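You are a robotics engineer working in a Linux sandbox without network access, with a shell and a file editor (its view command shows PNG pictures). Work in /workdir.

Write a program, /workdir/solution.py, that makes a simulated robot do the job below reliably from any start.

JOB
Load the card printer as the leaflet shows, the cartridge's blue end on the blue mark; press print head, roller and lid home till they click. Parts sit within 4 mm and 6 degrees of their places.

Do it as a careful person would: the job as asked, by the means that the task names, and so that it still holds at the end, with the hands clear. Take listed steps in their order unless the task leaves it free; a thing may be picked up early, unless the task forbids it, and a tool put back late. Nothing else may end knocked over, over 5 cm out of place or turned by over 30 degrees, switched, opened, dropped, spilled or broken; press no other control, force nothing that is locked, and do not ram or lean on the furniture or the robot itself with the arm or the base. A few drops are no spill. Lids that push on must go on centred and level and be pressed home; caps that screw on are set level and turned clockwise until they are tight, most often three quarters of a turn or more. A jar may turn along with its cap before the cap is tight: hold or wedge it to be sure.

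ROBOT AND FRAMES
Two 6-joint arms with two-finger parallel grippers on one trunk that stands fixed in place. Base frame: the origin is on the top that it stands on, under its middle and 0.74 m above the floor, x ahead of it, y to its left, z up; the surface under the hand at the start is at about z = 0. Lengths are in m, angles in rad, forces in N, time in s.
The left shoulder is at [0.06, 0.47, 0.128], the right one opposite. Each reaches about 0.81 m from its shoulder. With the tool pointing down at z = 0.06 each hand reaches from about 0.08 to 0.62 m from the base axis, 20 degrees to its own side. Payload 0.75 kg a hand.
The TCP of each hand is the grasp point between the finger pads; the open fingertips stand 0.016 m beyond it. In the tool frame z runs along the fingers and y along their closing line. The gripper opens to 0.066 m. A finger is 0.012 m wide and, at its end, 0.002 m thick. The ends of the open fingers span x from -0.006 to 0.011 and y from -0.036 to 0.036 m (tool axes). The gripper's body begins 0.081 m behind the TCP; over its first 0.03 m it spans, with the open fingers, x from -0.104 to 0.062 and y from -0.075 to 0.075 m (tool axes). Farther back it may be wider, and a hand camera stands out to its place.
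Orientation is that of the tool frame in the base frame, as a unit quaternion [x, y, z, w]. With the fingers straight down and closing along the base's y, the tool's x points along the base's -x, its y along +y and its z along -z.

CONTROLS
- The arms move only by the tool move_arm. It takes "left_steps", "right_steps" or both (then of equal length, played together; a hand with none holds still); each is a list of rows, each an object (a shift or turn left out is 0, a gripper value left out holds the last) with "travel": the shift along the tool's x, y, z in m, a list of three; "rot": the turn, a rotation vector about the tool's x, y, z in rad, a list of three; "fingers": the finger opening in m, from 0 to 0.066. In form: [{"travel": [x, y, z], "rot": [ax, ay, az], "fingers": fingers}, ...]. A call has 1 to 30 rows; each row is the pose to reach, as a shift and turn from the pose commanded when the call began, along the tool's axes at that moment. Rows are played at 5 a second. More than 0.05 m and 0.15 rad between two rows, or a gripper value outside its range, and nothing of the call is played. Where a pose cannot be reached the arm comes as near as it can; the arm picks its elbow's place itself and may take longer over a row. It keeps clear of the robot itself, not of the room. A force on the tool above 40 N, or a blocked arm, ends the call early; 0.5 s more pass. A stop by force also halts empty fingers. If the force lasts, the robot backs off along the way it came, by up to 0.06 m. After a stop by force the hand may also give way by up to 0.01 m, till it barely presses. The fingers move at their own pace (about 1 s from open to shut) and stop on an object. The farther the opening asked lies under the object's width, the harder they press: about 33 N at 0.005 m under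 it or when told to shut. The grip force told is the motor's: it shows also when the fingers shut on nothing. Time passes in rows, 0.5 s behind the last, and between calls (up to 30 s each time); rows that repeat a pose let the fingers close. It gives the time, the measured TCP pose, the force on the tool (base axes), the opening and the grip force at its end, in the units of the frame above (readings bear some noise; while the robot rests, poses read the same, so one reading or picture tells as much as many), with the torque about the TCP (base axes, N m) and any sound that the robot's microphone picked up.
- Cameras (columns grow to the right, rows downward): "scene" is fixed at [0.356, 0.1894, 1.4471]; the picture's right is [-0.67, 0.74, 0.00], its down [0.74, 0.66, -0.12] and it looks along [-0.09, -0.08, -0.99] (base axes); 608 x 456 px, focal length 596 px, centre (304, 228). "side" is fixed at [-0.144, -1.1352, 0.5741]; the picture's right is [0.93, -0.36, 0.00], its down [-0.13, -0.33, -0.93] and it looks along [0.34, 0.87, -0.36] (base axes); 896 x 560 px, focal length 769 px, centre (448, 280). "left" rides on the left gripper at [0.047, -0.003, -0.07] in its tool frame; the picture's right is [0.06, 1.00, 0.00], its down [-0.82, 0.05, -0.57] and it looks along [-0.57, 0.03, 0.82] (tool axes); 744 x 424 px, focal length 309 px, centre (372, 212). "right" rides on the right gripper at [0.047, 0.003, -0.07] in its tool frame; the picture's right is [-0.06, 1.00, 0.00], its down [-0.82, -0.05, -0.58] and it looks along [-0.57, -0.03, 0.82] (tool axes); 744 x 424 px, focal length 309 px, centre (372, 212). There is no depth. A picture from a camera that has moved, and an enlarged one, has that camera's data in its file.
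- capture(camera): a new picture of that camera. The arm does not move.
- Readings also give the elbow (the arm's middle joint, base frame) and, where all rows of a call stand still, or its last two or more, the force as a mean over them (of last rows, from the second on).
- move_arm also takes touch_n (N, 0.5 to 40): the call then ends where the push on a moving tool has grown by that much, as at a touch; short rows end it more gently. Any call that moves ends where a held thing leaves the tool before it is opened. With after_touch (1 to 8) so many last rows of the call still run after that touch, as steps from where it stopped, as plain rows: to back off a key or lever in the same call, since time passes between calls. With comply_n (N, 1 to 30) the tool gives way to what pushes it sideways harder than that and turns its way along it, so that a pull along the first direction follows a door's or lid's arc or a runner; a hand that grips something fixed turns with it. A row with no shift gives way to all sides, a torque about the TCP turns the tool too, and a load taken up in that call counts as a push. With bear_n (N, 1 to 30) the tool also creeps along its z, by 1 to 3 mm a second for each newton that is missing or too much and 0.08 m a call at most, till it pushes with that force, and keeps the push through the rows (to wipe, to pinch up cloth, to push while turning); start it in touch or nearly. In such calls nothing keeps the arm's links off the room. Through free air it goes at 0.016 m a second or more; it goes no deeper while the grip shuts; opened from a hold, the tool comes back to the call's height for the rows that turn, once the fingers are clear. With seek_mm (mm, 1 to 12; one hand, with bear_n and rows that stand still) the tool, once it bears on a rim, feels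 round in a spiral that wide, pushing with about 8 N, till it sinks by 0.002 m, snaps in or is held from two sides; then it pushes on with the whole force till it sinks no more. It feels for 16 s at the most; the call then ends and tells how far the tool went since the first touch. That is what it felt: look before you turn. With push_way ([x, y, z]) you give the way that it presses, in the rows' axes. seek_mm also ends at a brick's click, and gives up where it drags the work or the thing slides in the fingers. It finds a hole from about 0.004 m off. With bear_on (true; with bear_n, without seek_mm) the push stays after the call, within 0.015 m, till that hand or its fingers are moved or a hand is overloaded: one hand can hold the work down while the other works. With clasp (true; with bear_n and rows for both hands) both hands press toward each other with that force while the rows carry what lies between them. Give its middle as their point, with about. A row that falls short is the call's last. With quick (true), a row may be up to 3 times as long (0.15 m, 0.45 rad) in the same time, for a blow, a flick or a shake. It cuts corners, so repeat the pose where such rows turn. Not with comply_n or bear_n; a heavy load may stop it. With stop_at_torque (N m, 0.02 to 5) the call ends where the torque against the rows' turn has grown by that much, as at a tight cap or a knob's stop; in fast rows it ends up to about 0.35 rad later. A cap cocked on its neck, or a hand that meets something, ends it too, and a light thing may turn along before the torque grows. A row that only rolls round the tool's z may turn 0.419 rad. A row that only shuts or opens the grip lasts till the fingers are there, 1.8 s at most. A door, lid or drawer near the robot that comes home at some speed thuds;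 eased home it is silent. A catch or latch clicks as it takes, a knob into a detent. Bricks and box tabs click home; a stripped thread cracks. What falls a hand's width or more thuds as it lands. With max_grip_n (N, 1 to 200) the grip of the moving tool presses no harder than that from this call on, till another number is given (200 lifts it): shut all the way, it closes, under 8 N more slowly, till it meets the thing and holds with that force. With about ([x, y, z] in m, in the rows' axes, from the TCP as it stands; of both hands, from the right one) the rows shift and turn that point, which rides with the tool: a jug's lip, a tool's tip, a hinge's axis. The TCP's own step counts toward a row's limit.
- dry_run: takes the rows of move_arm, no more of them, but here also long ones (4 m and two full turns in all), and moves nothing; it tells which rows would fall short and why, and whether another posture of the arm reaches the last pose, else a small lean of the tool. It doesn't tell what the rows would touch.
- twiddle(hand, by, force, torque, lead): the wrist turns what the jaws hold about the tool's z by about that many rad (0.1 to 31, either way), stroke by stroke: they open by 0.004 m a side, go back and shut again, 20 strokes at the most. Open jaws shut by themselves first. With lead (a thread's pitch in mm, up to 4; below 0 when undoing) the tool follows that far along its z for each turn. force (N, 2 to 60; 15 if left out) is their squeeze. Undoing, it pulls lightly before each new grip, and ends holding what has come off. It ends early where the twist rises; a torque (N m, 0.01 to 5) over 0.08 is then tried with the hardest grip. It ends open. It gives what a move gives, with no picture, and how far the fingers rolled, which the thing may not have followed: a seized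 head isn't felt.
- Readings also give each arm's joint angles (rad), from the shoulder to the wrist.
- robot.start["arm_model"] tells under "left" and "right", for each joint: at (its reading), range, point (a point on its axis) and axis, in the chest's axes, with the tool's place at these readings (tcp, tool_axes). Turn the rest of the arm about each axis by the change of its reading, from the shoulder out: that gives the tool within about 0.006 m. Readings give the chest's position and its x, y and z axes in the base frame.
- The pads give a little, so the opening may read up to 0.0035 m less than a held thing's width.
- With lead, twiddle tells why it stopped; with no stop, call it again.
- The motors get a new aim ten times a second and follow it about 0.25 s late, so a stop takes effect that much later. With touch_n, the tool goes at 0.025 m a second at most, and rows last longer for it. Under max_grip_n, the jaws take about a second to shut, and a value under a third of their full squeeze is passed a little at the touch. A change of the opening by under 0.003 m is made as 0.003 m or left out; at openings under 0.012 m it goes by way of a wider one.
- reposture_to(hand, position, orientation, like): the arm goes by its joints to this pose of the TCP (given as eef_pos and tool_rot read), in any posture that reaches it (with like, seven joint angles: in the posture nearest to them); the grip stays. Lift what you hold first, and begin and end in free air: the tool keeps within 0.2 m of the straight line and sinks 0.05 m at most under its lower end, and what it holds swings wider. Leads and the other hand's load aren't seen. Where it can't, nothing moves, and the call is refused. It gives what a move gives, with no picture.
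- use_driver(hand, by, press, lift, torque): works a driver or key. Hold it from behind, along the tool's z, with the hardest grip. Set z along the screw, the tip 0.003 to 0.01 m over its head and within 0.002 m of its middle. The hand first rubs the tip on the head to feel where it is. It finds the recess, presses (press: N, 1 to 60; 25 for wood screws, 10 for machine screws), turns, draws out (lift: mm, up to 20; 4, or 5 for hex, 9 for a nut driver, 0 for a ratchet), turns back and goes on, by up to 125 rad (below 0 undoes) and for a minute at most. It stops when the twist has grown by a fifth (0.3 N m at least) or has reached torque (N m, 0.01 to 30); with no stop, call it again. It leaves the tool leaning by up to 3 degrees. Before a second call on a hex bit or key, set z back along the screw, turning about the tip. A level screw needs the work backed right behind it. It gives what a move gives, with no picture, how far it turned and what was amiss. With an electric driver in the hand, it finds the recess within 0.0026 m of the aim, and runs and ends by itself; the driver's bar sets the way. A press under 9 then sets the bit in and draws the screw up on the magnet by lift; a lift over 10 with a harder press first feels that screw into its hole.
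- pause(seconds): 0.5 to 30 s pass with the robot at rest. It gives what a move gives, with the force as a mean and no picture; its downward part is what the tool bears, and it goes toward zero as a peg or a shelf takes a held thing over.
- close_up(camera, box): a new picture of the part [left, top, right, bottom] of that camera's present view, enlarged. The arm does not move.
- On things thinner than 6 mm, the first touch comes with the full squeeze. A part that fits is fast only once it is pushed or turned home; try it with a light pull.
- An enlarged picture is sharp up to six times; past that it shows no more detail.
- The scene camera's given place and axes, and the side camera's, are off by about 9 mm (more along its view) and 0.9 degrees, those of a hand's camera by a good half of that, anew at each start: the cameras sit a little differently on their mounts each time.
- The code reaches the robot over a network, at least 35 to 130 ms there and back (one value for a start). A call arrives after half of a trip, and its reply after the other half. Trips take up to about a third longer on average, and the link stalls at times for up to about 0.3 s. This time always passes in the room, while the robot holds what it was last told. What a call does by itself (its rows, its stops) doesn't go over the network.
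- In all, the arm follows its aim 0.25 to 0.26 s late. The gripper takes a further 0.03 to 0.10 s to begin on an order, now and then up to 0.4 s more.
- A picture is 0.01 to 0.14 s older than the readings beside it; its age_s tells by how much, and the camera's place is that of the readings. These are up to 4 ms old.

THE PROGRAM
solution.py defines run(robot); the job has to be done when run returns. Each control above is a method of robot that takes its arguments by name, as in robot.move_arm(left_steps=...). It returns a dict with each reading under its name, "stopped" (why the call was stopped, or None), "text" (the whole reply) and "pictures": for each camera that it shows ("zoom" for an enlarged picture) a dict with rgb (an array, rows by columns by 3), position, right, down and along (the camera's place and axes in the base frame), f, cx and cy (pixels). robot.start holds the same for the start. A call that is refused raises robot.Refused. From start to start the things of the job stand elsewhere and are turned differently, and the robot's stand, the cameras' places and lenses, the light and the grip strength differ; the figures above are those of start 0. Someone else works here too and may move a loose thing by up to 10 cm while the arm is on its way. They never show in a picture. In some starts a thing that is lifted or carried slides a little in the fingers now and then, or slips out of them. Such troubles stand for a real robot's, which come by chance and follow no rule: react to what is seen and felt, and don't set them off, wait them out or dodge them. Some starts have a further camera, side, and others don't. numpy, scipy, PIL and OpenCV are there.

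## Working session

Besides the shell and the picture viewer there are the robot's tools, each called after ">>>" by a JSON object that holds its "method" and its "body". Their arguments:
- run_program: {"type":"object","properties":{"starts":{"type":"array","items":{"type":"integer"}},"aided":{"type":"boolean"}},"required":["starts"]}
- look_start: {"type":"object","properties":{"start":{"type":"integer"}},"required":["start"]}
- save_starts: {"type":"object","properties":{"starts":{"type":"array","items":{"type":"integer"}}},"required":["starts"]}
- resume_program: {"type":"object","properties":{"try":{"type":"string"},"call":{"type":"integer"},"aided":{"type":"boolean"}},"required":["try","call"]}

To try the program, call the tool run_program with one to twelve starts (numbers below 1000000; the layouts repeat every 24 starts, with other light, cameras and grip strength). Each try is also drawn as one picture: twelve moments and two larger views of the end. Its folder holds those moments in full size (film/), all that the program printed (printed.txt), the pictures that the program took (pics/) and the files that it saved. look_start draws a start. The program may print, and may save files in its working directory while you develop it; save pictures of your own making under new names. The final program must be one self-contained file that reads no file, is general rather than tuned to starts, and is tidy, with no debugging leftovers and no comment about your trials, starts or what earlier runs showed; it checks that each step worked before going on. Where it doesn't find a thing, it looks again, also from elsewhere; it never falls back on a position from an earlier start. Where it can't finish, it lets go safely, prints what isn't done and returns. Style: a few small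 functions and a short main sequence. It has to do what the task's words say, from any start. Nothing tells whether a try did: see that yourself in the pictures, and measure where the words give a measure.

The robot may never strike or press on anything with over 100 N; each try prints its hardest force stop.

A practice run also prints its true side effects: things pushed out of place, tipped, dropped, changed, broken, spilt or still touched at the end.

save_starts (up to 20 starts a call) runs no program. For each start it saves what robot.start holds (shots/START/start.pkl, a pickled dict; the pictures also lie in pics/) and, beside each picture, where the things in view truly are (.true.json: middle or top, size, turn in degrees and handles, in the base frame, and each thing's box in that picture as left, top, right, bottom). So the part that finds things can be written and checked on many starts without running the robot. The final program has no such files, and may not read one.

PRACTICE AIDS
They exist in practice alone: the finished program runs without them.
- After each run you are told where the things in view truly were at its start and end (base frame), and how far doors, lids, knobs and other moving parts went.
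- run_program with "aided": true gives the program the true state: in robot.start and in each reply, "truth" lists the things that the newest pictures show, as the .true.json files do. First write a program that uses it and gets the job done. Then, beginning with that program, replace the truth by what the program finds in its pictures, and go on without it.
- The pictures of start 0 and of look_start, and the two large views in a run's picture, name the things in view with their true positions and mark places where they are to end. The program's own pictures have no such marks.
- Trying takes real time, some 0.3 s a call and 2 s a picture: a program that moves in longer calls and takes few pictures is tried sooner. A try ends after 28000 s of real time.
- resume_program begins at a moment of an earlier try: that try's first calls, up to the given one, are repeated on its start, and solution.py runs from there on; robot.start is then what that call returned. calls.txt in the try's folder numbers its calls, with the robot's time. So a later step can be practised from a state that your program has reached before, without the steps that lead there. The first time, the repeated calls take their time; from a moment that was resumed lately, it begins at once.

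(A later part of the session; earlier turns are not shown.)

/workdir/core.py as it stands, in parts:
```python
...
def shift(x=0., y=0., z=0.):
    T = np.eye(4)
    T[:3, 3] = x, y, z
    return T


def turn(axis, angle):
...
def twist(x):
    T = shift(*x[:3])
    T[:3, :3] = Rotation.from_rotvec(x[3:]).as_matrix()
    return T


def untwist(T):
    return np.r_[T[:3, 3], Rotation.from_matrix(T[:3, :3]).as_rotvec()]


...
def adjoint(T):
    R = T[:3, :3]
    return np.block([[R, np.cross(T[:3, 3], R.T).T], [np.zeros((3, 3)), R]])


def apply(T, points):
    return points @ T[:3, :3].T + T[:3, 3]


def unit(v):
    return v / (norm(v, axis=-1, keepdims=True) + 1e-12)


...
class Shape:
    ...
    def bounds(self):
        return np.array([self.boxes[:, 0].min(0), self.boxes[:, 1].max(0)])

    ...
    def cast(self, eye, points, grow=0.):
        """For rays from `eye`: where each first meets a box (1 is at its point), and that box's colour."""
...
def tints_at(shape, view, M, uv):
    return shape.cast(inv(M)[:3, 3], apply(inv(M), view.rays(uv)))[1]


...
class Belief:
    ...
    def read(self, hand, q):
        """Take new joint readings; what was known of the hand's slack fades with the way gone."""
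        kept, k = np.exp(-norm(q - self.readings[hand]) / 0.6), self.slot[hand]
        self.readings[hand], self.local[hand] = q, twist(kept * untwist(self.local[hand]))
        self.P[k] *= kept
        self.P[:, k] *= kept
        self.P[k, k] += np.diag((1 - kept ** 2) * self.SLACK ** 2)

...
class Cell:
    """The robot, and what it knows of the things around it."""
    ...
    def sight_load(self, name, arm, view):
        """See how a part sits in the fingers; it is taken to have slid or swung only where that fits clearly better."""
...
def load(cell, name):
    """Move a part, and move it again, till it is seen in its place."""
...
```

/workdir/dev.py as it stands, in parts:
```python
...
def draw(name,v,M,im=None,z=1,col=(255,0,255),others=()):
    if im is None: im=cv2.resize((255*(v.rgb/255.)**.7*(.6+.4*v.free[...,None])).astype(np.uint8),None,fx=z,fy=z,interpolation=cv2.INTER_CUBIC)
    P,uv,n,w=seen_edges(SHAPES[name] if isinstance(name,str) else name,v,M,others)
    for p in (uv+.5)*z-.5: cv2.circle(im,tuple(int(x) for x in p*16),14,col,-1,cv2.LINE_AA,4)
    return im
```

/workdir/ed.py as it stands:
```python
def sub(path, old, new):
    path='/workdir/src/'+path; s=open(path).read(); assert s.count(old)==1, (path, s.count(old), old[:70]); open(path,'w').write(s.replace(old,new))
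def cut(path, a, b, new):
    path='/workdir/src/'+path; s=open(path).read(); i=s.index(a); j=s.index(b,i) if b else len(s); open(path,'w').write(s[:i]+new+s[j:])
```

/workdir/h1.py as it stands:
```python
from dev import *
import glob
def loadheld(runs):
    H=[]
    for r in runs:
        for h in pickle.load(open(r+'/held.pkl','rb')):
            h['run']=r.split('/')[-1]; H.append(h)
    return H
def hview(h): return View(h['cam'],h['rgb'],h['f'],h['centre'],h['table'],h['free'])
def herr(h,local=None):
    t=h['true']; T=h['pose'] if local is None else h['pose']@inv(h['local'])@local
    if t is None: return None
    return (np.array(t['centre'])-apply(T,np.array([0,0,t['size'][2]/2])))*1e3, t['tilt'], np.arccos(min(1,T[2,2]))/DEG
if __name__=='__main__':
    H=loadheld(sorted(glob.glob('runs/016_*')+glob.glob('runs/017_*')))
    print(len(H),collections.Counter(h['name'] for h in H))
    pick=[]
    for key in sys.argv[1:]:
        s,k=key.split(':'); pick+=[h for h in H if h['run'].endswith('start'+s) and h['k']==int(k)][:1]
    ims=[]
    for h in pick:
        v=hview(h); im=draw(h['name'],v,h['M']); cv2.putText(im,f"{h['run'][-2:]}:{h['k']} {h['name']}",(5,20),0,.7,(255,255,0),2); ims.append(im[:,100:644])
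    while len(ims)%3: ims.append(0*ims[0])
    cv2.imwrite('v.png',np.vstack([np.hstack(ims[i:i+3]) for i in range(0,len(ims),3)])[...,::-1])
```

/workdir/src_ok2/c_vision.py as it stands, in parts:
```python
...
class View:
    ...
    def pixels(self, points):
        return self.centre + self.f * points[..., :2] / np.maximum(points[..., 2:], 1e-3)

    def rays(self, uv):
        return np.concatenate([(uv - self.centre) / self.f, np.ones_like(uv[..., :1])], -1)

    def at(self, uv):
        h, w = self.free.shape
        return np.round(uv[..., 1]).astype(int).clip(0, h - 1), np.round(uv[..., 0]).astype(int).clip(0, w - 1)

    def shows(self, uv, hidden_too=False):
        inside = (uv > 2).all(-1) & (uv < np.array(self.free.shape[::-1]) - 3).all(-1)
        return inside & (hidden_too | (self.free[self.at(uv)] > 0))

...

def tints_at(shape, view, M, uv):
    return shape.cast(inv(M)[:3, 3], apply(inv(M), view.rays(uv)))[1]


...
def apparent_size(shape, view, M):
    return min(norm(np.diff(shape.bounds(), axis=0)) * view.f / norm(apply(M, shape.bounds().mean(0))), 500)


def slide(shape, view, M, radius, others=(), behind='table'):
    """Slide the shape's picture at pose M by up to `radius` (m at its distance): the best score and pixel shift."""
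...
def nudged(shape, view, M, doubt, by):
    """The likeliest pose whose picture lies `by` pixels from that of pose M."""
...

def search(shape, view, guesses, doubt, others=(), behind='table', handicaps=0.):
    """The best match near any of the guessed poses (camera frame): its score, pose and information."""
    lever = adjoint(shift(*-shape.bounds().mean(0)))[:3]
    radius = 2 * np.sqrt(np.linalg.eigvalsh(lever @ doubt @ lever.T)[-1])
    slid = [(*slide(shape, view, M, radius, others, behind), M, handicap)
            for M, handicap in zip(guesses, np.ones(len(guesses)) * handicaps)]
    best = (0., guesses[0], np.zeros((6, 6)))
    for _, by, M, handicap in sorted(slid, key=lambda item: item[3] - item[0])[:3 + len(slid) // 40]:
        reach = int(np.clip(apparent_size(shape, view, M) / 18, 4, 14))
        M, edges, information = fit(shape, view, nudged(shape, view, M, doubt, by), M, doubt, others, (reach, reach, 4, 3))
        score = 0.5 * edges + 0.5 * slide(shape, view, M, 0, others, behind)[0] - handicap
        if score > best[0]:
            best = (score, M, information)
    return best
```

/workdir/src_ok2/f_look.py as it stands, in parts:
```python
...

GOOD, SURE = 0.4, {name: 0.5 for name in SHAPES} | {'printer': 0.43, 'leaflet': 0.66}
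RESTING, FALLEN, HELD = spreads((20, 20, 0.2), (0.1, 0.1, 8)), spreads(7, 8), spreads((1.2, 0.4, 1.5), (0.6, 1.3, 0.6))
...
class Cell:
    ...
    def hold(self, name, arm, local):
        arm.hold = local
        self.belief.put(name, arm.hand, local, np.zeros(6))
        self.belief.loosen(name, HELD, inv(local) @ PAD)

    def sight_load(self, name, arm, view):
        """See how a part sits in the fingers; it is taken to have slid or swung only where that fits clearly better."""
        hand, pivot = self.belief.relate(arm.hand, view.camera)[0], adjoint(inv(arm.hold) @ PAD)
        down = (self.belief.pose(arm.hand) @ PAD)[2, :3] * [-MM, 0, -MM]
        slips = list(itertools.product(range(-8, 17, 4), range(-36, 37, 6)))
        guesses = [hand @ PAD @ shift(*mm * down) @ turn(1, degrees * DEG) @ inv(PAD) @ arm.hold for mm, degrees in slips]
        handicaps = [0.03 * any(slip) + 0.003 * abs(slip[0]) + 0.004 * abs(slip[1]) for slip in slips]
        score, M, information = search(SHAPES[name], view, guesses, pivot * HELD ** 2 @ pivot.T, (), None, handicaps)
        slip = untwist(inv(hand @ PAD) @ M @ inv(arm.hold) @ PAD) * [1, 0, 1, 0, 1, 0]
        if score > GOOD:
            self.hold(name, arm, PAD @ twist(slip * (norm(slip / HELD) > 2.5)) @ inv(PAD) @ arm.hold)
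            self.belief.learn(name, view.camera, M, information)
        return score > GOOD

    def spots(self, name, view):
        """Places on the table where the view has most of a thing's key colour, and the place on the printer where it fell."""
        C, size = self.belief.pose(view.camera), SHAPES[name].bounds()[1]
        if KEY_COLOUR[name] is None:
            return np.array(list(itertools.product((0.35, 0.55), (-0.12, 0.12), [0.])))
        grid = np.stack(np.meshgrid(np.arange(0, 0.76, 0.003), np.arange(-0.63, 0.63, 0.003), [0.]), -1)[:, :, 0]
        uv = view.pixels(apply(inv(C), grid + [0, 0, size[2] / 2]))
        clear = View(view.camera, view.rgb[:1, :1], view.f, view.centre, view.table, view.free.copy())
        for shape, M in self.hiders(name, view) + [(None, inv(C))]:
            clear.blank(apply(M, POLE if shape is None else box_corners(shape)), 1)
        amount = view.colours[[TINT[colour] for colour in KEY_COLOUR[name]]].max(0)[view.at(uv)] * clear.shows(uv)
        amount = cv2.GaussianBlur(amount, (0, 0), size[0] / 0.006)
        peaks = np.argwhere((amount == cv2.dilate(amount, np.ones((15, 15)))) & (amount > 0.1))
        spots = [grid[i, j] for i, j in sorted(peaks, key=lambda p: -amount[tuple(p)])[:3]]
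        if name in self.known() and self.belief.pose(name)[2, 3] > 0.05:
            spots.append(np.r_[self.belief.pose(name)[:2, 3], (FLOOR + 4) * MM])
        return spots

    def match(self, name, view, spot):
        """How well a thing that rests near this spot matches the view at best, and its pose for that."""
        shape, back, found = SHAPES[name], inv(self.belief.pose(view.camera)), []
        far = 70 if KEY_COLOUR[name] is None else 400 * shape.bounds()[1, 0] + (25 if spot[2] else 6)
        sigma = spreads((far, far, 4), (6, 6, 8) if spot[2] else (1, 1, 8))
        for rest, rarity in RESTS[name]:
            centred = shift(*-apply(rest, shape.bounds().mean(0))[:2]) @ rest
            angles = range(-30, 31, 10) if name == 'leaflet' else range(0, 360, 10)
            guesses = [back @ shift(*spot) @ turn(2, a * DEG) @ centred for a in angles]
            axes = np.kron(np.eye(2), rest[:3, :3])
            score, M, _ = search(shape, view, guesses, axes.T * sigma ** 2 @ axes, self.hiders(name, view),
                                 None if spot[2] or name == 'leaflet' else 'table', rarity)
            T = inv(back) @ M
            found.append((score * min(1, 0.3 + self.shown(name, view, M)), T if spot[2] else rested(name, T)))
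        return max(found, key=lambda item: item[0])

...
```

View /workdir/runs/019_start10/film.png

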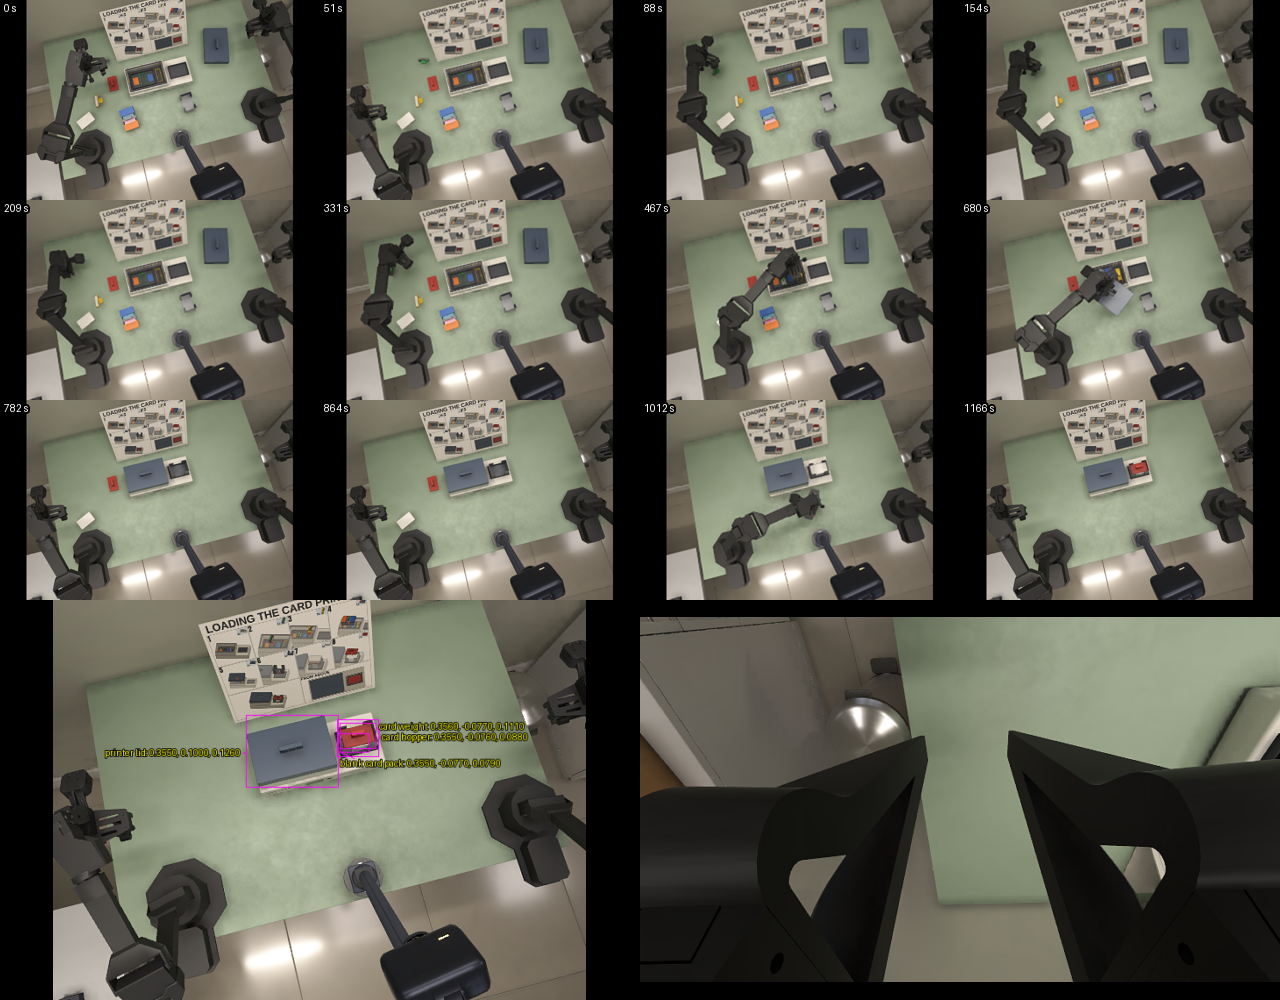

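```bash
cd /workdir; cat > h4.py <<'E'
from h1 import *
def dataset(pats=('runs/018_*','runs/019_*')):
    H=loadheld(sorted(sum((glob.glob(p) for p in pats),[])))
    # the estimate after view i is the 'local' of the next view of the same carry
    carry=0
    for i,h in enumerate(H):
        first=i==0 or H[i-1]['run']!=h['run'] or H[i-1]['k']!=h['k']-1 or H[i-1]['name']!=h['name']
        carry+=first; h['carry']=carry; h['first']=first; h['hand']=h['pose']@inv(h['local']); h['tag']=h['run'].split('start')[1]+':'+str(h['k'])
        h['hold0']=h['local'] if first else H[i-1]['hold0']
    return H
def err(h,local):
    t=h['true']; T=h['hand']@local
    return np.r_[(np.array(t['centre'])-apply(T,np.array([0,0,t['size'][2]/2])))*1e3, t['tilt']-np.arccos(min(1,T[2,2]))/DEG]
if __name__=='__main__':
    H=dataset(); print(collections.Counter(h['name'] for h in H))
    for c in sorted({h['carry'] for h in H}):
        C=[h for h in H if h['carry']==c and h['true'] is not None]
        if not C or C[0]['name'] not in sys.argv[1:]: continue
        g=inv(C[0]['tool'])
        print(C[0]['tag'],C[0]['name'][:3],'y=%s'%'xyz'[np.argmax(abs(C[0]['tool'][:3,1]))],'|',' '.join('%d/%d'%tuple(np.round(err(h,h['hold0'])[2:])) for h in C))
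E
python3 h4.py head roller
```

```text
Counter({'head': 155, 'roller': 142, 'pack': 127, 'weight': 109, 'lid': 69, 'cartridge': 63, 'hopper': 63})
1:8 hea y=z | 1/2 1/2 1/2
1:13 hea y=y | 0/1 -5/1 -5/0
1:19 hea y=x | 0/0 1/0 2/0 1/0 1/0 3/-4 3/-3 2/-4 3/-6 2/-6 2/-6 2/-6 2/-6
1:35 rol y=y | -1/-1 -1/0 -1/0
1:40 rol y=y | -12/-38 -6/-13 -5/-12
1:46 rol y=y | -1/0 -3/2 -3/-1 -3/2 -3/-2 -3/-2
2:8 hea y=y | 0/0 -1/1 -1/0
2:14 hea y=x | 0/-1 1/1 1/0 1/0 1/0 0/-1 1/-1 0/-2
2:25 rol y=y | 0/0 1/0 1/0
2:30 rol y=y | 0/0 -1/0 -1/0
2:36 rol y=y | 0/0 1/0 0/0 0/0 0/0 0/0
0:8 hea y=y | -1/17 2/17 2/18
0:13 hea y=y | 1/17 -2/15 -2/14
0:19 hea y=x | 1/0 0/0 1/1 0/0 1/0
0:27 rol y=y | 0/0 0/0 0/0
0:32 rol y=y | 0/0 1/0 0/0
0:38 rol y=y | 0/0 0/0 -1/0 -1/0 0/0 -1/-1
10:8 hea y=z | 1/0 0/1 0/1
10:13 hea y=y | 0/1 -6/0 -6/-2
10:19 hea y=x | -4/0
10:23 hea y=y | 0/0 0/-1 0/0
10:33 hea y=x | 1/-1
10:38 hea y=x | 0/-1 -4/1 -4/0 -4/0 -4/0
10:46 rol y=y | 0/0 0/-1 1/0
10:52 rol y=y | 1/0 2/0 1/0 1/0 1/0 0/0 0/0
11:8 hea y=y | 4/1 -2/-1 -2/0
11:14 hea y=x | 0/-1 0/1 1/1 1/0 1/1
11:22 rol y=y | 0/0 1/0 1/0
11:27 rol y=y | 1/1 -4/-4 -3/-3
11:33 rol y=y | 1/-1 0/0 0/0 0/0 0/0
3:8 hea y=y | -1/-1 2/1 1/0
3:14 hea y=x | 0/0 0/0 0/0 -1/-1 0/0 0/-1 1/-1 1/-1 0/0 0/-1 0/-1 1/-1 0/-1 0/-2
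3:31 rol y=y | 1/0 0/1 0/0
3:37 rol y=y | 1/-1 1/0 0/0 1/0 0/0
4:8 hea y=z | 2/2 4/1 5/1
4:13 hea y=y | 1/0 0/1 -1/1
4:19 hea y=x | 1/0 0/0 0/0 0/0 1/0
4:27 rol y=y | 2/0 0/0 1/0
4:32 rol y=y | 2/0 -1/0 -1/0
4:38 rol y=y | 2/0 1/1 1/0 0/1 0/1
5:8 hea y=z | 2/0 -6/0 -5/0
5:13 hea y=y | -1/17 -7/14 -7/14
5:19 hea y=x | 0/0 1/0 2/1 -1/0 0/-1
5:27 rol y=y | 1/0 -2/-4 -2/-4
5:32 rol y=y | -1/0 1/0 1/0
5:39 rol y=y | 1/1 0/0 0/0
5:46 rol y=y | 1/0 -1/-3 -1/-3
5:51 rol y=y | 0/-1 0/0 0/0
5:57 rol y=y | -6/0 -13/0 -13/0 -12/0 -13/0
6:8 hea y=z | 1/0 2/1 2/0
6:13 hea y=y | 0/1 -1/0 -1/1
6:19 hea y=x | 0/-1 1/0 0/1 0/1 0/1 0/0
6:28 rol y=y | 0/0 0/1 -1/0
6:33 rol y=y | 3/1 -4/-1 -4/1
6:39 rol y=y | -1/0 0/0 -1/0 0/1 0/0
7:8 hea y=z | 1/2 2/2 2/1
7:13 hea y=y | 1/1 -1/0 -2/0
7:19 hea y=x | 0/0 0/0 1/0 0/0 0/0 1/0
7:43 rol y=y | -2/1 -2/0 -2/0
7:49 rol y=y | 0/-1 0/0 0/0 0/0 -1/0 0/0
8:8 hea y=z | 1/1 2/1 3/1
8:13 hea y=y | 0/0 -1/0 -1/0
8:19 hea y=y | 1/0 -2/7 -3/6 -2/6 -2/7 -3/1 -3/0 -2/0 -2/1 -2/0
8:32 rol y=y | 1/-1 -1/-1 0/-1
8:37 rol y=y | 1/0 0/0 -5/1
8:43 rol y=y | 0/0 -6/1 -6/1 -6/1 -6/1
9:8 hea y=y | 0/0 1/0 2/0
9:13 hea y=y | 3/0 -2/0 -1/0
9:19 hea y=x | -1/0 0/0 0/0 0/0 0/1
9:27 rol y=y | 1/0 -1/-3 0/-3
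9:32 rol y=y | 1/0 -1/1 -1/1
9:38 rol y=y | 1/1 2/0 1/0 1/0 0/0 1/0 -4/1 -3/1 -3/1
```

```bash
cd /workdir; cat > h5.py <<'E'
from h4 import *
from multiprocessing import Pool
import core
class FakeBelief:
    def __init__(s,h): s.h=h
    def relate(s,a,b): return s.h['M']@inv(s.h['local']),None
    def pose(s,a): return s.h['hand']
    def learn(s,n,c,M,I,*a,**k): s.M=M; return True
    def put(s,*a): pass
    def loosen(s,*a): pass
class FakeArm: hand='left'
def replay(C):
    cell=Cell.__new__(Cell); arm=FakeArm(); arm.hold=C[0]['hold0']; arm.slips=None; out=[]
    cell.known=lambda *a:[]; cell.lost=set()
    for h in C:
        cell.belief=FakeBelief(h); t=time.time()
        ok=cell.sight_load(h['name'],arm,hview(h))
        fit=inv(h['M']@inv(h['local']))@cell.belief.M if ok else arm.hold
        out.append((h['tag'],h['name'],ok,err(h,arm.hold),err(h,fit),err(h,h['hold0']),arm.hold,fit,time.time()-t))
    return out
if __name__=='__main__':
    cv2.setNumThreads(1)
    H=[h for h in dataset() if h['true'] is not None and h['name'] in sys.argv[1:]]
    CS=[[h for h in H if h['carry']==c] for c in sorted({h['carry'] for h in H})]
    with Pool(2) as p: R=p.map(replay,CS)
    pickle.dump(R,open('h5.pkl','wb')); bad=0
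    for r in R:
        b=[abs(x[4][2])>4 or abs(x[4][3])>4.5 for x in r]; bad+=sum(b)
        if any(b): print(r[0][0],r[0][1][:3],' '.join('%d/%d'%tuple(np.round(x[4][2:]))+('(%d/%d)'%tuple(np.round(x[5][2:])) if bb else '')+'!'*(not x[2]) for x,bb in zip(r,b)))
    A=np.array([x[4] for r in R for x in r]); B=np.array([x[5] for r in R for x in r])
    print('bad',bad,'of',len(A),'unseen',sum(not x[2] for r in R for x in r),'rms',np.sqrt((A[:,2:]**2).mean(0)),'median',np.median(abs(A[:,2:]),0),'blind',np.sqrt((B[:,2:]**2).mean(0)),'t',np.mean([x[-1] for r in R for x in r]))
E
export OMP_NUM_THREADS=1; time python3 h5.py head roller; python3 h5.py pack weight lid cartridge hopper
```

```text
1:19 hea 0/-2 9/-9(1/0) 11/13(2/0) 11/13(1/0) 9/12(1/0) 9/8(3/-4) 9/9(3/-3) 11/7(2/-4) 11/5(3/-6) 13/5(2/-6) 11/2(2/-6) 2/0 2/0
1:40 rol -1/-13(-12/-38) -3/13(-6/-13) -2/12(-5/-12)
2:14 hea 1/-1 2/-1 3/-6(1/0) -1/8(1/0) -1/8(1/0) -1/8(0/-1) 0/7(1/-1) -1/6(0/-2)
0:13 hea 3/16(1/17) 4/15(-2/15) 3/16(-2/14)
10:23 hea 1/-7(0/0) 1/-8(0/-1) 1/-6(0/0)
10:33 hea -1/-7(1/-1)
11:8 hea -1/0 -1/-1 1/-7(-2/0)
11:27 rol 0/16(1/1) -1/12(-4/-4) -1/12(-3/-3)
3:14 hea 1/-1 1/0 2/2 1/1 5/-4(0/0) 1/6(0/-1) 1/8(1/-1) 0/7(1/-1) 1/7(0/0) 1/7(0/-1) -1/8(0/-1) 1/8(1/-1) 0/6(0/-1) -1/5(0/-2)
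4:13 hea 0/0 2/-8(0/1) 1/8(-1/1)
5:8 hea 2/-1 -4/0(-6/0) -3/0
5:13 hea -2/15(-1/17) -8/16(-7/14) -8/16(-7/14)
5:32 rol -1/1 0/0 14/-10(1/0)
5:39 rol 0/1 0/-3 16/-3(0/0)
6:13 hea 0/1 11/0(-1/0) 11/1(-1/1)
6:19 hea 3/-2 7/-4(1/0) 5/5(0/1) 5/6(0/1) 2/6(0/1) 1/6(0/0)
7:13 hea 0/2 8/-1(-1/0) 7/1(-2/0)
8:19 hea 5/-3(1/0) 2/7(-2/7) 1/7(-3/6) -3/7(-2/6) 3/4 2/3 2/2 3/4 3/4 2/4
9:13 hea 1/-1 14/0(-2/0) 10/0(-1/0)
9:19 hea 1/-1 4/1(0/0) 4/1 2/0 1/0
bad 64 of 297 unseen 2 rms [3.13 4.12] median [0.92 0.78] blind [2.56 3.95] t 0.3936582863932908
11:61 hop 0/0 0/1 -1/0 -1/1 5/2(4/3)
5:84 hop 0/0 -1/0 -1/-2 6/0(1/-1) 6/1(1/0) 5/1(1/0)
7:79 hop 0/-1 -1/0 0/0 0/-6(0/-1) 0/6(1/1) 5/6(3/1)
bad 7 of 431 unseen 5 rms [1.05 0.7 ] median [0.61 0.31] blind [2.51 2.1 ] t 0.30538699079279
real	1m1.875s
user	1m56.380s
sys	0m1.279s
```

```bash
cd /workdir; cat > h6.py <<'E'
from h4 import *
H={h['tag']:h for h in dataset()}; R={x[0]:x for r in pickle.load(open('h5.pkl','rb')) for x in r}
ims=[]; Z=2
for tag in sys.argv[1:]:
    h=H[tag]; v=hview(h); C=h['M']@inv(h['local'])
    a=draw(h['name'],v,C@h['hold0'],z=Z,col=(0,255,255)); a=draw(h['name'],v,C@R[tag][7],a,z=Z,col=(255,0,255))
    a=a[0:340*Z,220*Z:530*Z].copy(); cv2.putText(a,tag,(5,20),0,.7,(255,255,0),2); ims.append(a)
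while len(ims)%3: ims.append(0*ims[0])
os.system('rm -f v.png'); cv2.imwrite('v.png',np.vstack([np.hstack(ims[i:i+3]) for i in range(0,len(ims),3)])[...,::-1])
E
export OMP_NUM_THREADS=1; python3 h5.py head roller >/dev/null; python3 h6.py 2:17 6:14 9:14 5:34 10:24 11:27
```

```text
(no output)
```

View /workdir/v.png

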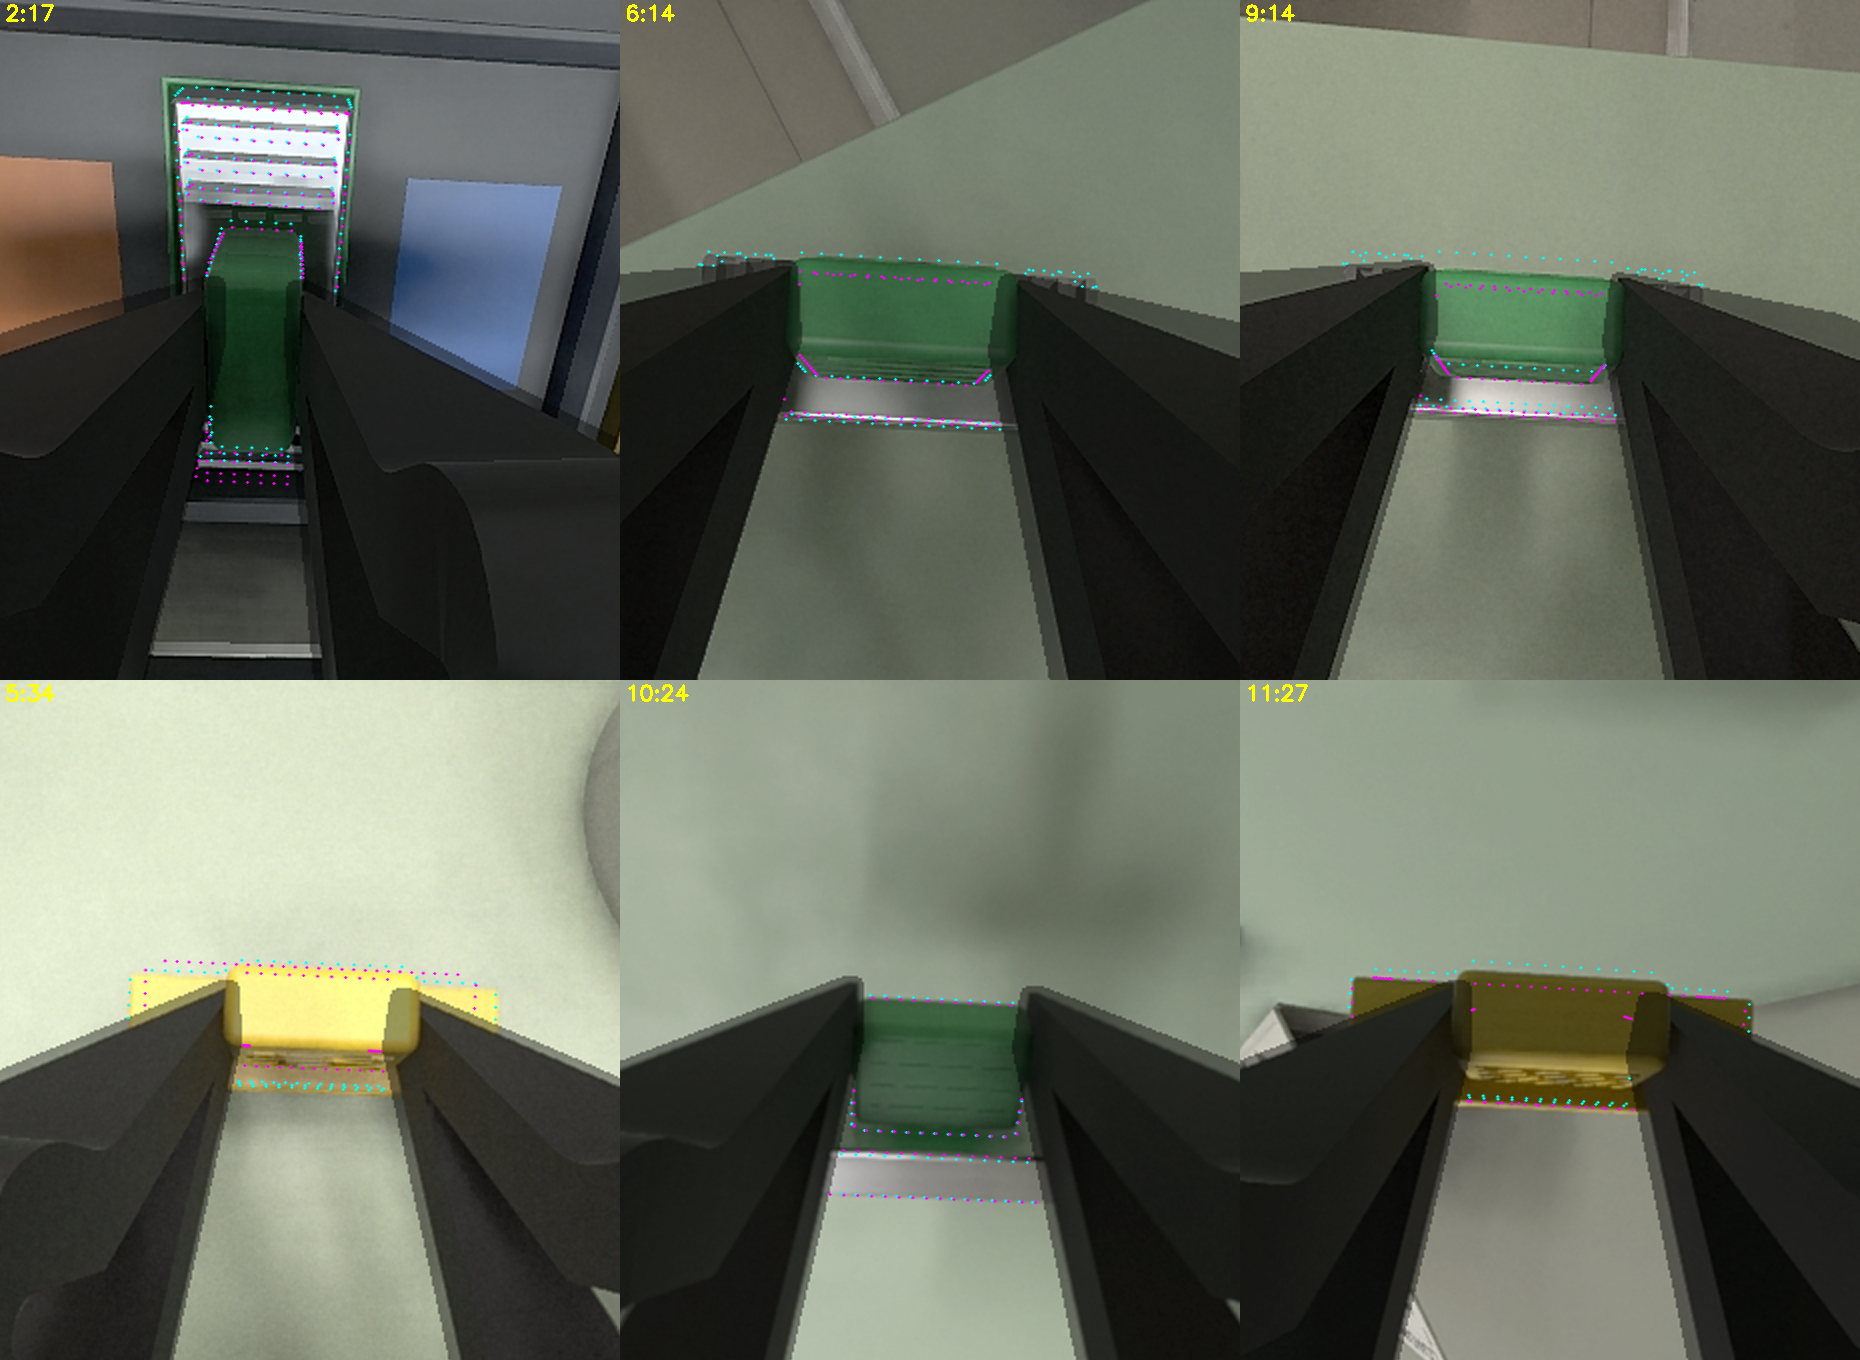

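```bash
cd /workdir; cat > h7.py <<'E'
from h4 import *
H={h['tag']:h for h in dataset()}
ims=[]
for tag in sys.argv[1:]:
    h=H[tag]; v=hview(h); C=h['M']@inv(h['local']); n=h['name']; T=[TINT[c] for c in KEY_COLOUR[n]]
    o=v.colours[T].max(0); uv=np.stack(np.meshgrid(np.arange(744.),np.arange(424.)),-1).reshape(-1,2)
    p=np.isin(tints_at(SHAPES[n],v,C@h['hold0'],uv),T).reshape(o.shape)
    a=(np.dstack([p*.8,o,v.free*.25])*255).astype(np.uint8)[20:320,250:500].copy(); b=h['rgb'][20:320,250:500]; cv2.putText(a,tag,(5,20),0,.6,(255,255,255),1); ims.append(np.hstack([b,a]))
while len(ims)%4: ims.append(0*ims[0])
os.system('rm -f v.png'); cv2.imwrite('v.png',np.vstack([np.hstack(ims[i:i+4]) for i in range(0,len(ims),4)])[...,::-1])
E
python3 h7.py 2:17 6:14 9:14 5:34 10:24 11:27 1:40 0:13 5:14 8:20 5:59 1:24 0:9 4:9 3:20 8:45
```

```text
(no output)
```

View /workdir/v.png

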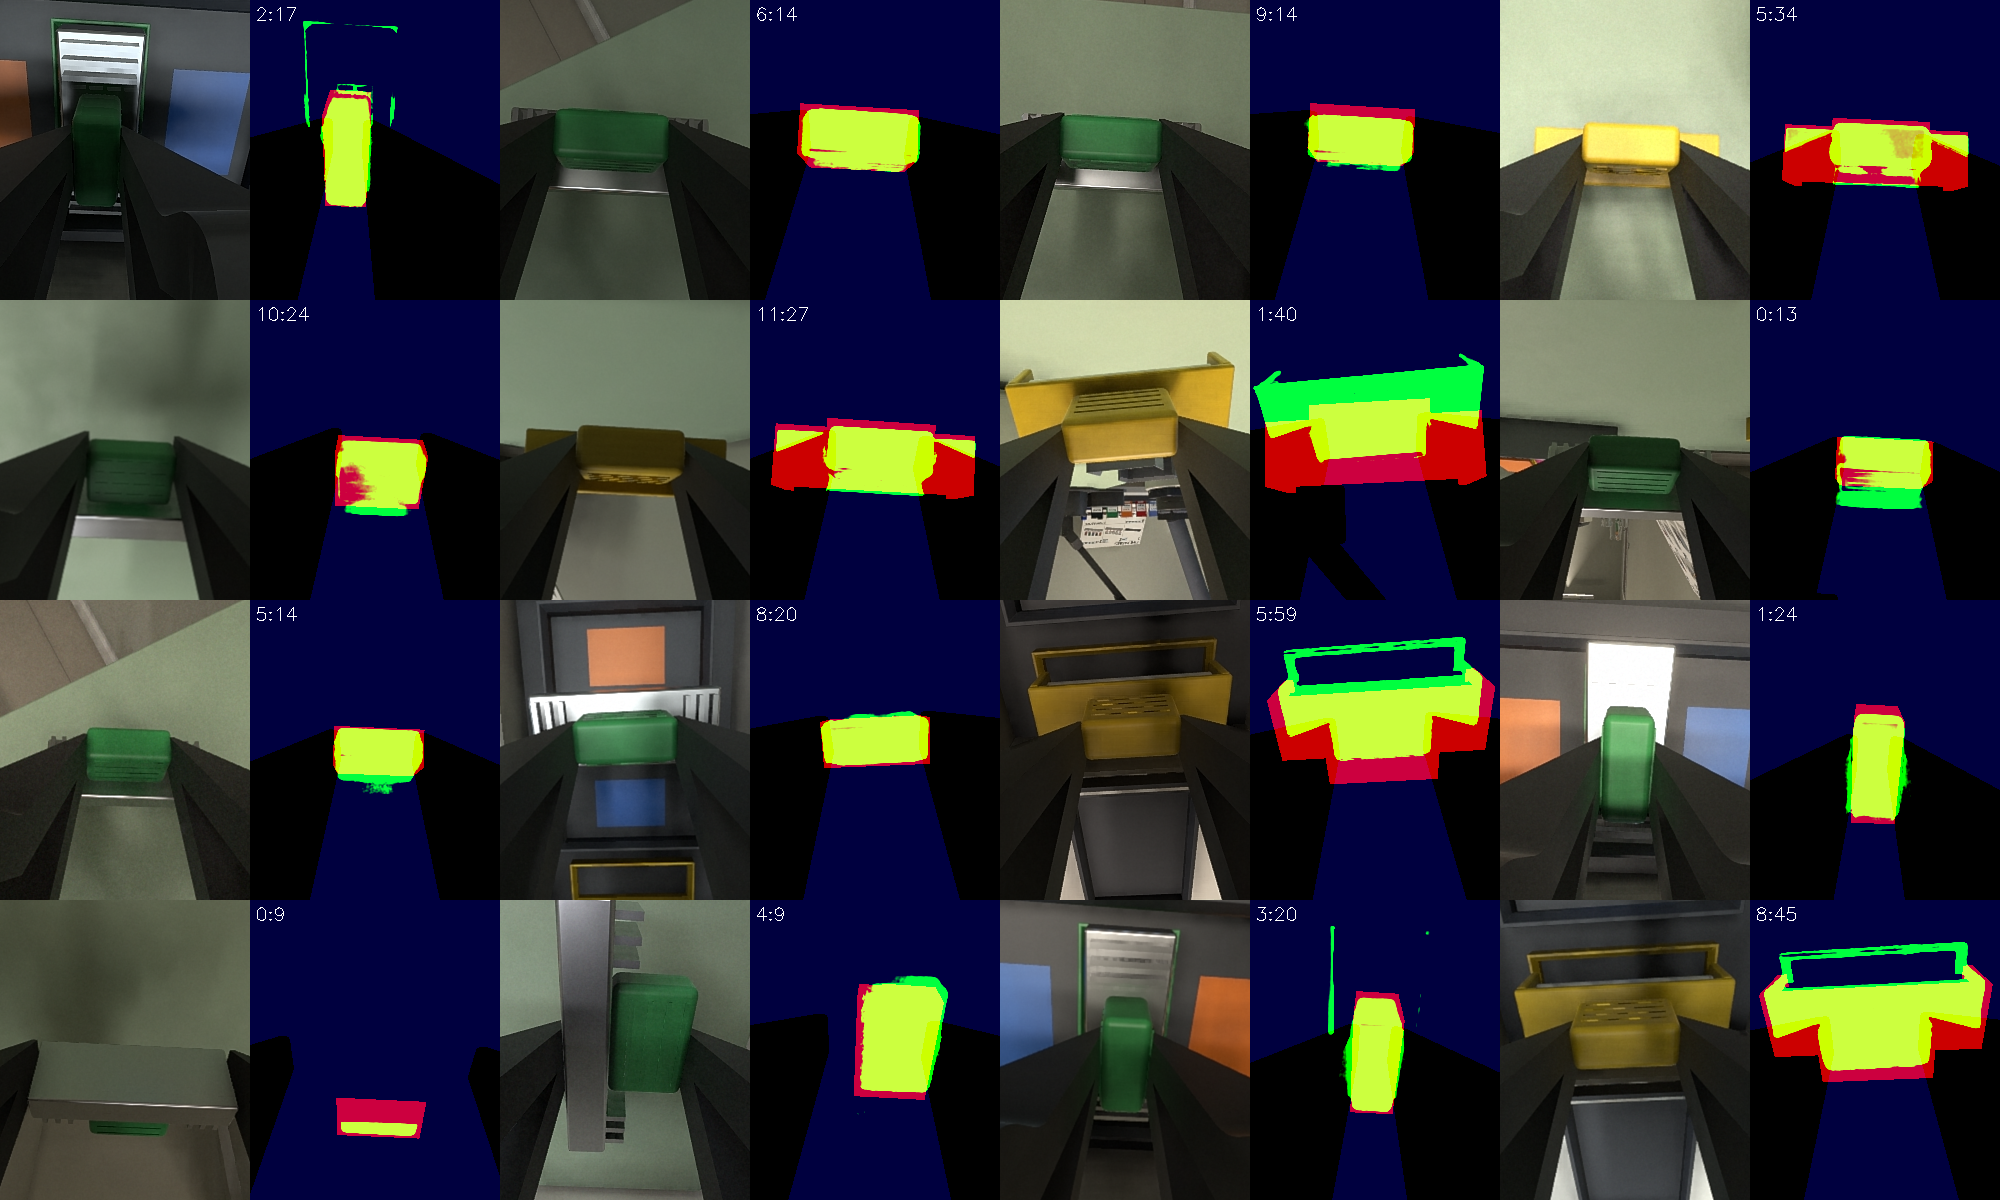

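```bash
cd /workdir; python3 - <<'E'
from ed import *
cut('c_vision.py','def search(',None,'''def overlap(shape, view, M, tints):
    """A function that tells how well the shape at a pose near M explains where the view has these colours."""
    outline = view.pixels(apply(M, shape.edges[:, :3])).clip(0, view.free.shape[::-1])
    step = apparent_size(shape, view, M) / 90
    uv = np.mgrid[tuple(slice(a - 40, b + 40, step) for a, b in zip(outline.min(0), outline.max(0)))].T
    uv = (uv + np.random.default_rng(0).uniform(0, step, uv.shape)).reshape(-1, 2)
    uv = uv[view.shows(uv)]
    seen = view.colours[tints].max(0)[view.at(uv)]

    def share(M):
        due = np.isin(tints_at(shape, view, M, uv, -0.4 * MM), tints)
        return seen @ due / (np.maximum(seen, due).sum() + 20)
    return share


def search(shape, view, guesses, doubt, others=(), behind='table', bonus=lambda M: 0):
    """The best match near any of the guessed poses (camera frame): its score, pose and information."""
    lever = adjoint(shift(*-shape.bounds().mean(0)))[:3]
    radius = 2 * np.sqrt(np.linalg.eigvalsh(lever @ doubt @ lever.T)[-1])
    slid = [(*slide(shape, view, M, radius, others, behind), M) for M in guesses]
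    found = []
    for _, by, M in sorted(slid, key=lambda item: -item[0] - bonus(item[2]))[:3 + len(slid) // 40]:
        reach = int(np.clip(apparent_size(shape, view, M) / 18, 4, 14))
        M, edges, information = fit(shape, view, nudged(shape, view, M, doubt, by), M, doubt, others, (reach, reach, 4, 3))
        found.append((0.5 * edges + 0.5 * slide(shape, view, M, 0, others, behind)[0], M, information))
    return max(found, key=lambda item: item[0] + bonus(item[1]))
''')
sub('c_vision.py','''def tints_at(shape, view, M, uv):
    return shape.cast(inv(M)[:3, 3], apply(inv(M), view.rays(uv)))[1]''','''def tints_at(shape, view, M, uv, grow=0.):
    return shape.cast(inv(M)[:3, 3], apply(inv(M), view.rays(uv)), grow)[1]''')
sub('f_look.py',"""else 'table', rarity)""","""else 'table')""")
sub('f_look.py',"found.append((score * min","found.append(((score - rarity) * min")
cut('f_look.py','    def sight_load(','    def spots(','''    def sight_load(self, name, arm, view):
        """See how a part sits in the fingers; it is taken to have slid or swung only where that fits clearly better."""
        pads, part = self.belief.relate(arm.hand, view.camera)[0] @ PAD, inv(PAD) @ arm.hold
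        down = unit((self.belief.pose(arm.hand) @ PAD)[2, :3] * [-1, 0, -1])
        explained = overlap(SHAPES[name], view, pads @ part, [TINT[colour] for colour in KEY_COLOUR[name]])

        def slip(M):
            return untwist(inv(pads) @ M @ inv(part)) * [1, 0, 1, 0, 1, 0]

        def bonus(M):
            x = slip(M)
            along = x[:3] @ down
            return PW[0] * explained(M) - PW[1] * abs(along) / MM - PW[2] * norm(x[:3] - along * down) / MM - PW[3] * abs(x[4]) / DEG

        guesses = [pads @ shift(*mm * MM * down) @ turn(1, degrees * DEG) @ part
                   for mm in range(-8, 17, 4) for degrees in range(-36, 37, 6)]
        doubt = adjoint(inv(part)) * (HELD * [1, 1, 1, 1, PW[4], 1]) ** 2 @ adjoint(inv(part)).T
        score, M, information = search(SHAPES[name], view, guesses, doubt, (), None, bonus)
        if score > GOOD:
            self.hold(name, arm, PAD @ twist(slip(M) * (norm(slip(M) / HELD) > PW[5])) @ part)
            self.belief.learn(name, view.camera, M, information)
        return score > GOOD

''')
sub('f_look.py',"GOOD, SURE =","PW = [0.5, 0.004, 0.01, 0.005, 1, 2.5]\nGOOD, SURE =")
s=open('h5.py').read()
s=s.replace("    cv2.setNumThreads(1)\n","    cv2.setNumThreads(1)\n    if 'PW' in os.environ: core.PW[:]=eval(os.environ['PW'])\n").replace("if any(b):","if any(b) and 'Q' not in os.environ:")
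open('h5.py','w').write(s)
E
export OMP_NUM_THREADS=1; time python3 h5.py head roller; for p in "[1,.004,.01,.005,1,2.5]" "[.5,.004,.01,.008,.4,2.5]" "[.5,.004,.004,.008,.25,2.5]" ; do echo $p; Q=1 PW=$p python3 h5.py head roller; done
```

```text
1:19 hea 0/-2 3/1 3/1 3/1 2/1 5/-4(3/-4) 5/-3(3/-3) 4/-4(2/-4) 5/-6(3/-6) 5/-7(2/-6) 5/-5(2/-6) 5/-6(2/-6) 5/-6(2/-6)
2:14 hea 1/-1 2/-1 3/-6(1/0) -1/8(1/0) -1/8(1/0) -1/8(0/-1) 0/7(1/-1) -1/6(0/-2)
0:13 hea 1/11(1/17) 0/10(-2/15) -2/11(-2/14)
0:19 hea 0/-8(1/0) 0/-4 0/-5(1/1) 0/-5(0/0) 0/-6(1/0)
10:23 hea 1/-7(0/0) 1/-8(0/-1) 1/-6(0/0)
10:33 hea 0/-11(1/-1)
10:38 hea 0/-1! 4/0 1/1 1/1 7/0(-4/0)
11:8 hea -1/0 -1/-1 1/-7(-2/0)
3:14 hea 3/1 1/0 2/-1 -1/-4 2/-1 1/3 2/3 2/3 0/5(0/0) 2/3 1/1 2/2 1/2 1/2
4:8 hea 0/2 5/0(4/1) 5/1(5/1)
4:13 hea 0/0 1/-8(0/1) 1/8(-1/1)
4:19 hea 0/-1 6/0(0/0) 6/0(0/0) -1/1 0/1
5:13 hea -3/12(-1/17) -9/14(-7/14) -10/14(-7/14)
5:32 rol -1/0 1/-7(1/0) 1/-9(1/0)
6:19 hea 2/-7(0/-1) 2/-5(1/0) 1/5(0/1) 5/6(0/1) 2/6(0/1) 2/6(0/0)
7:8 hea 3/2 1/2 6/1(2/1)
7:13 hea 0/1 8/-1(-1/0) 6/1(-2/0)
7:19 hea 1/-9(0/0) -2/-8(0/0) 2/-7(1/0) 0/-6(0/0) 2/-7(0/0) 2/-7(1/0)
7:49 rol -1/-1 0/-2 -1/-1 -1/-1 -1/-5(-1/0) -1/-6(0/0)
9:13 hea 1/0 4/-2(-2/0) 7/1(-1/0)
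9:19 hea 1/-1 4/1(0/0) 4/1 2/0 1/0
bad 59 of 297 unseen 1 rms [2.09 3.31] median [0.98 0.89] blind [2.56 3.95] t 0.4276523742611561
[1,.004,.01,.005,1,2.5]
bad 45 of 297 unseen 1 rms [2.15 3.04] median [0.97 0.83] blind [2.56 3.95] t 0.43008100705516056
[.5,.004,.01,.008,.4,2.5]
bad 44 of 297 unseen 1 rms [2.25 2.89] median [1.01 0.61] blind [2.56 3.95] t 0.42823596193332863
[.5,.004,.004,.008,.25,2.5]
bad 48 of 297 unseen 1 rms [2.19 2.63] median [1.04 0.54] blind [2.56 3.95] t 0.45164151223821675
real	1m7.900s
user	2m6.569s
sys	0m1.549s
```

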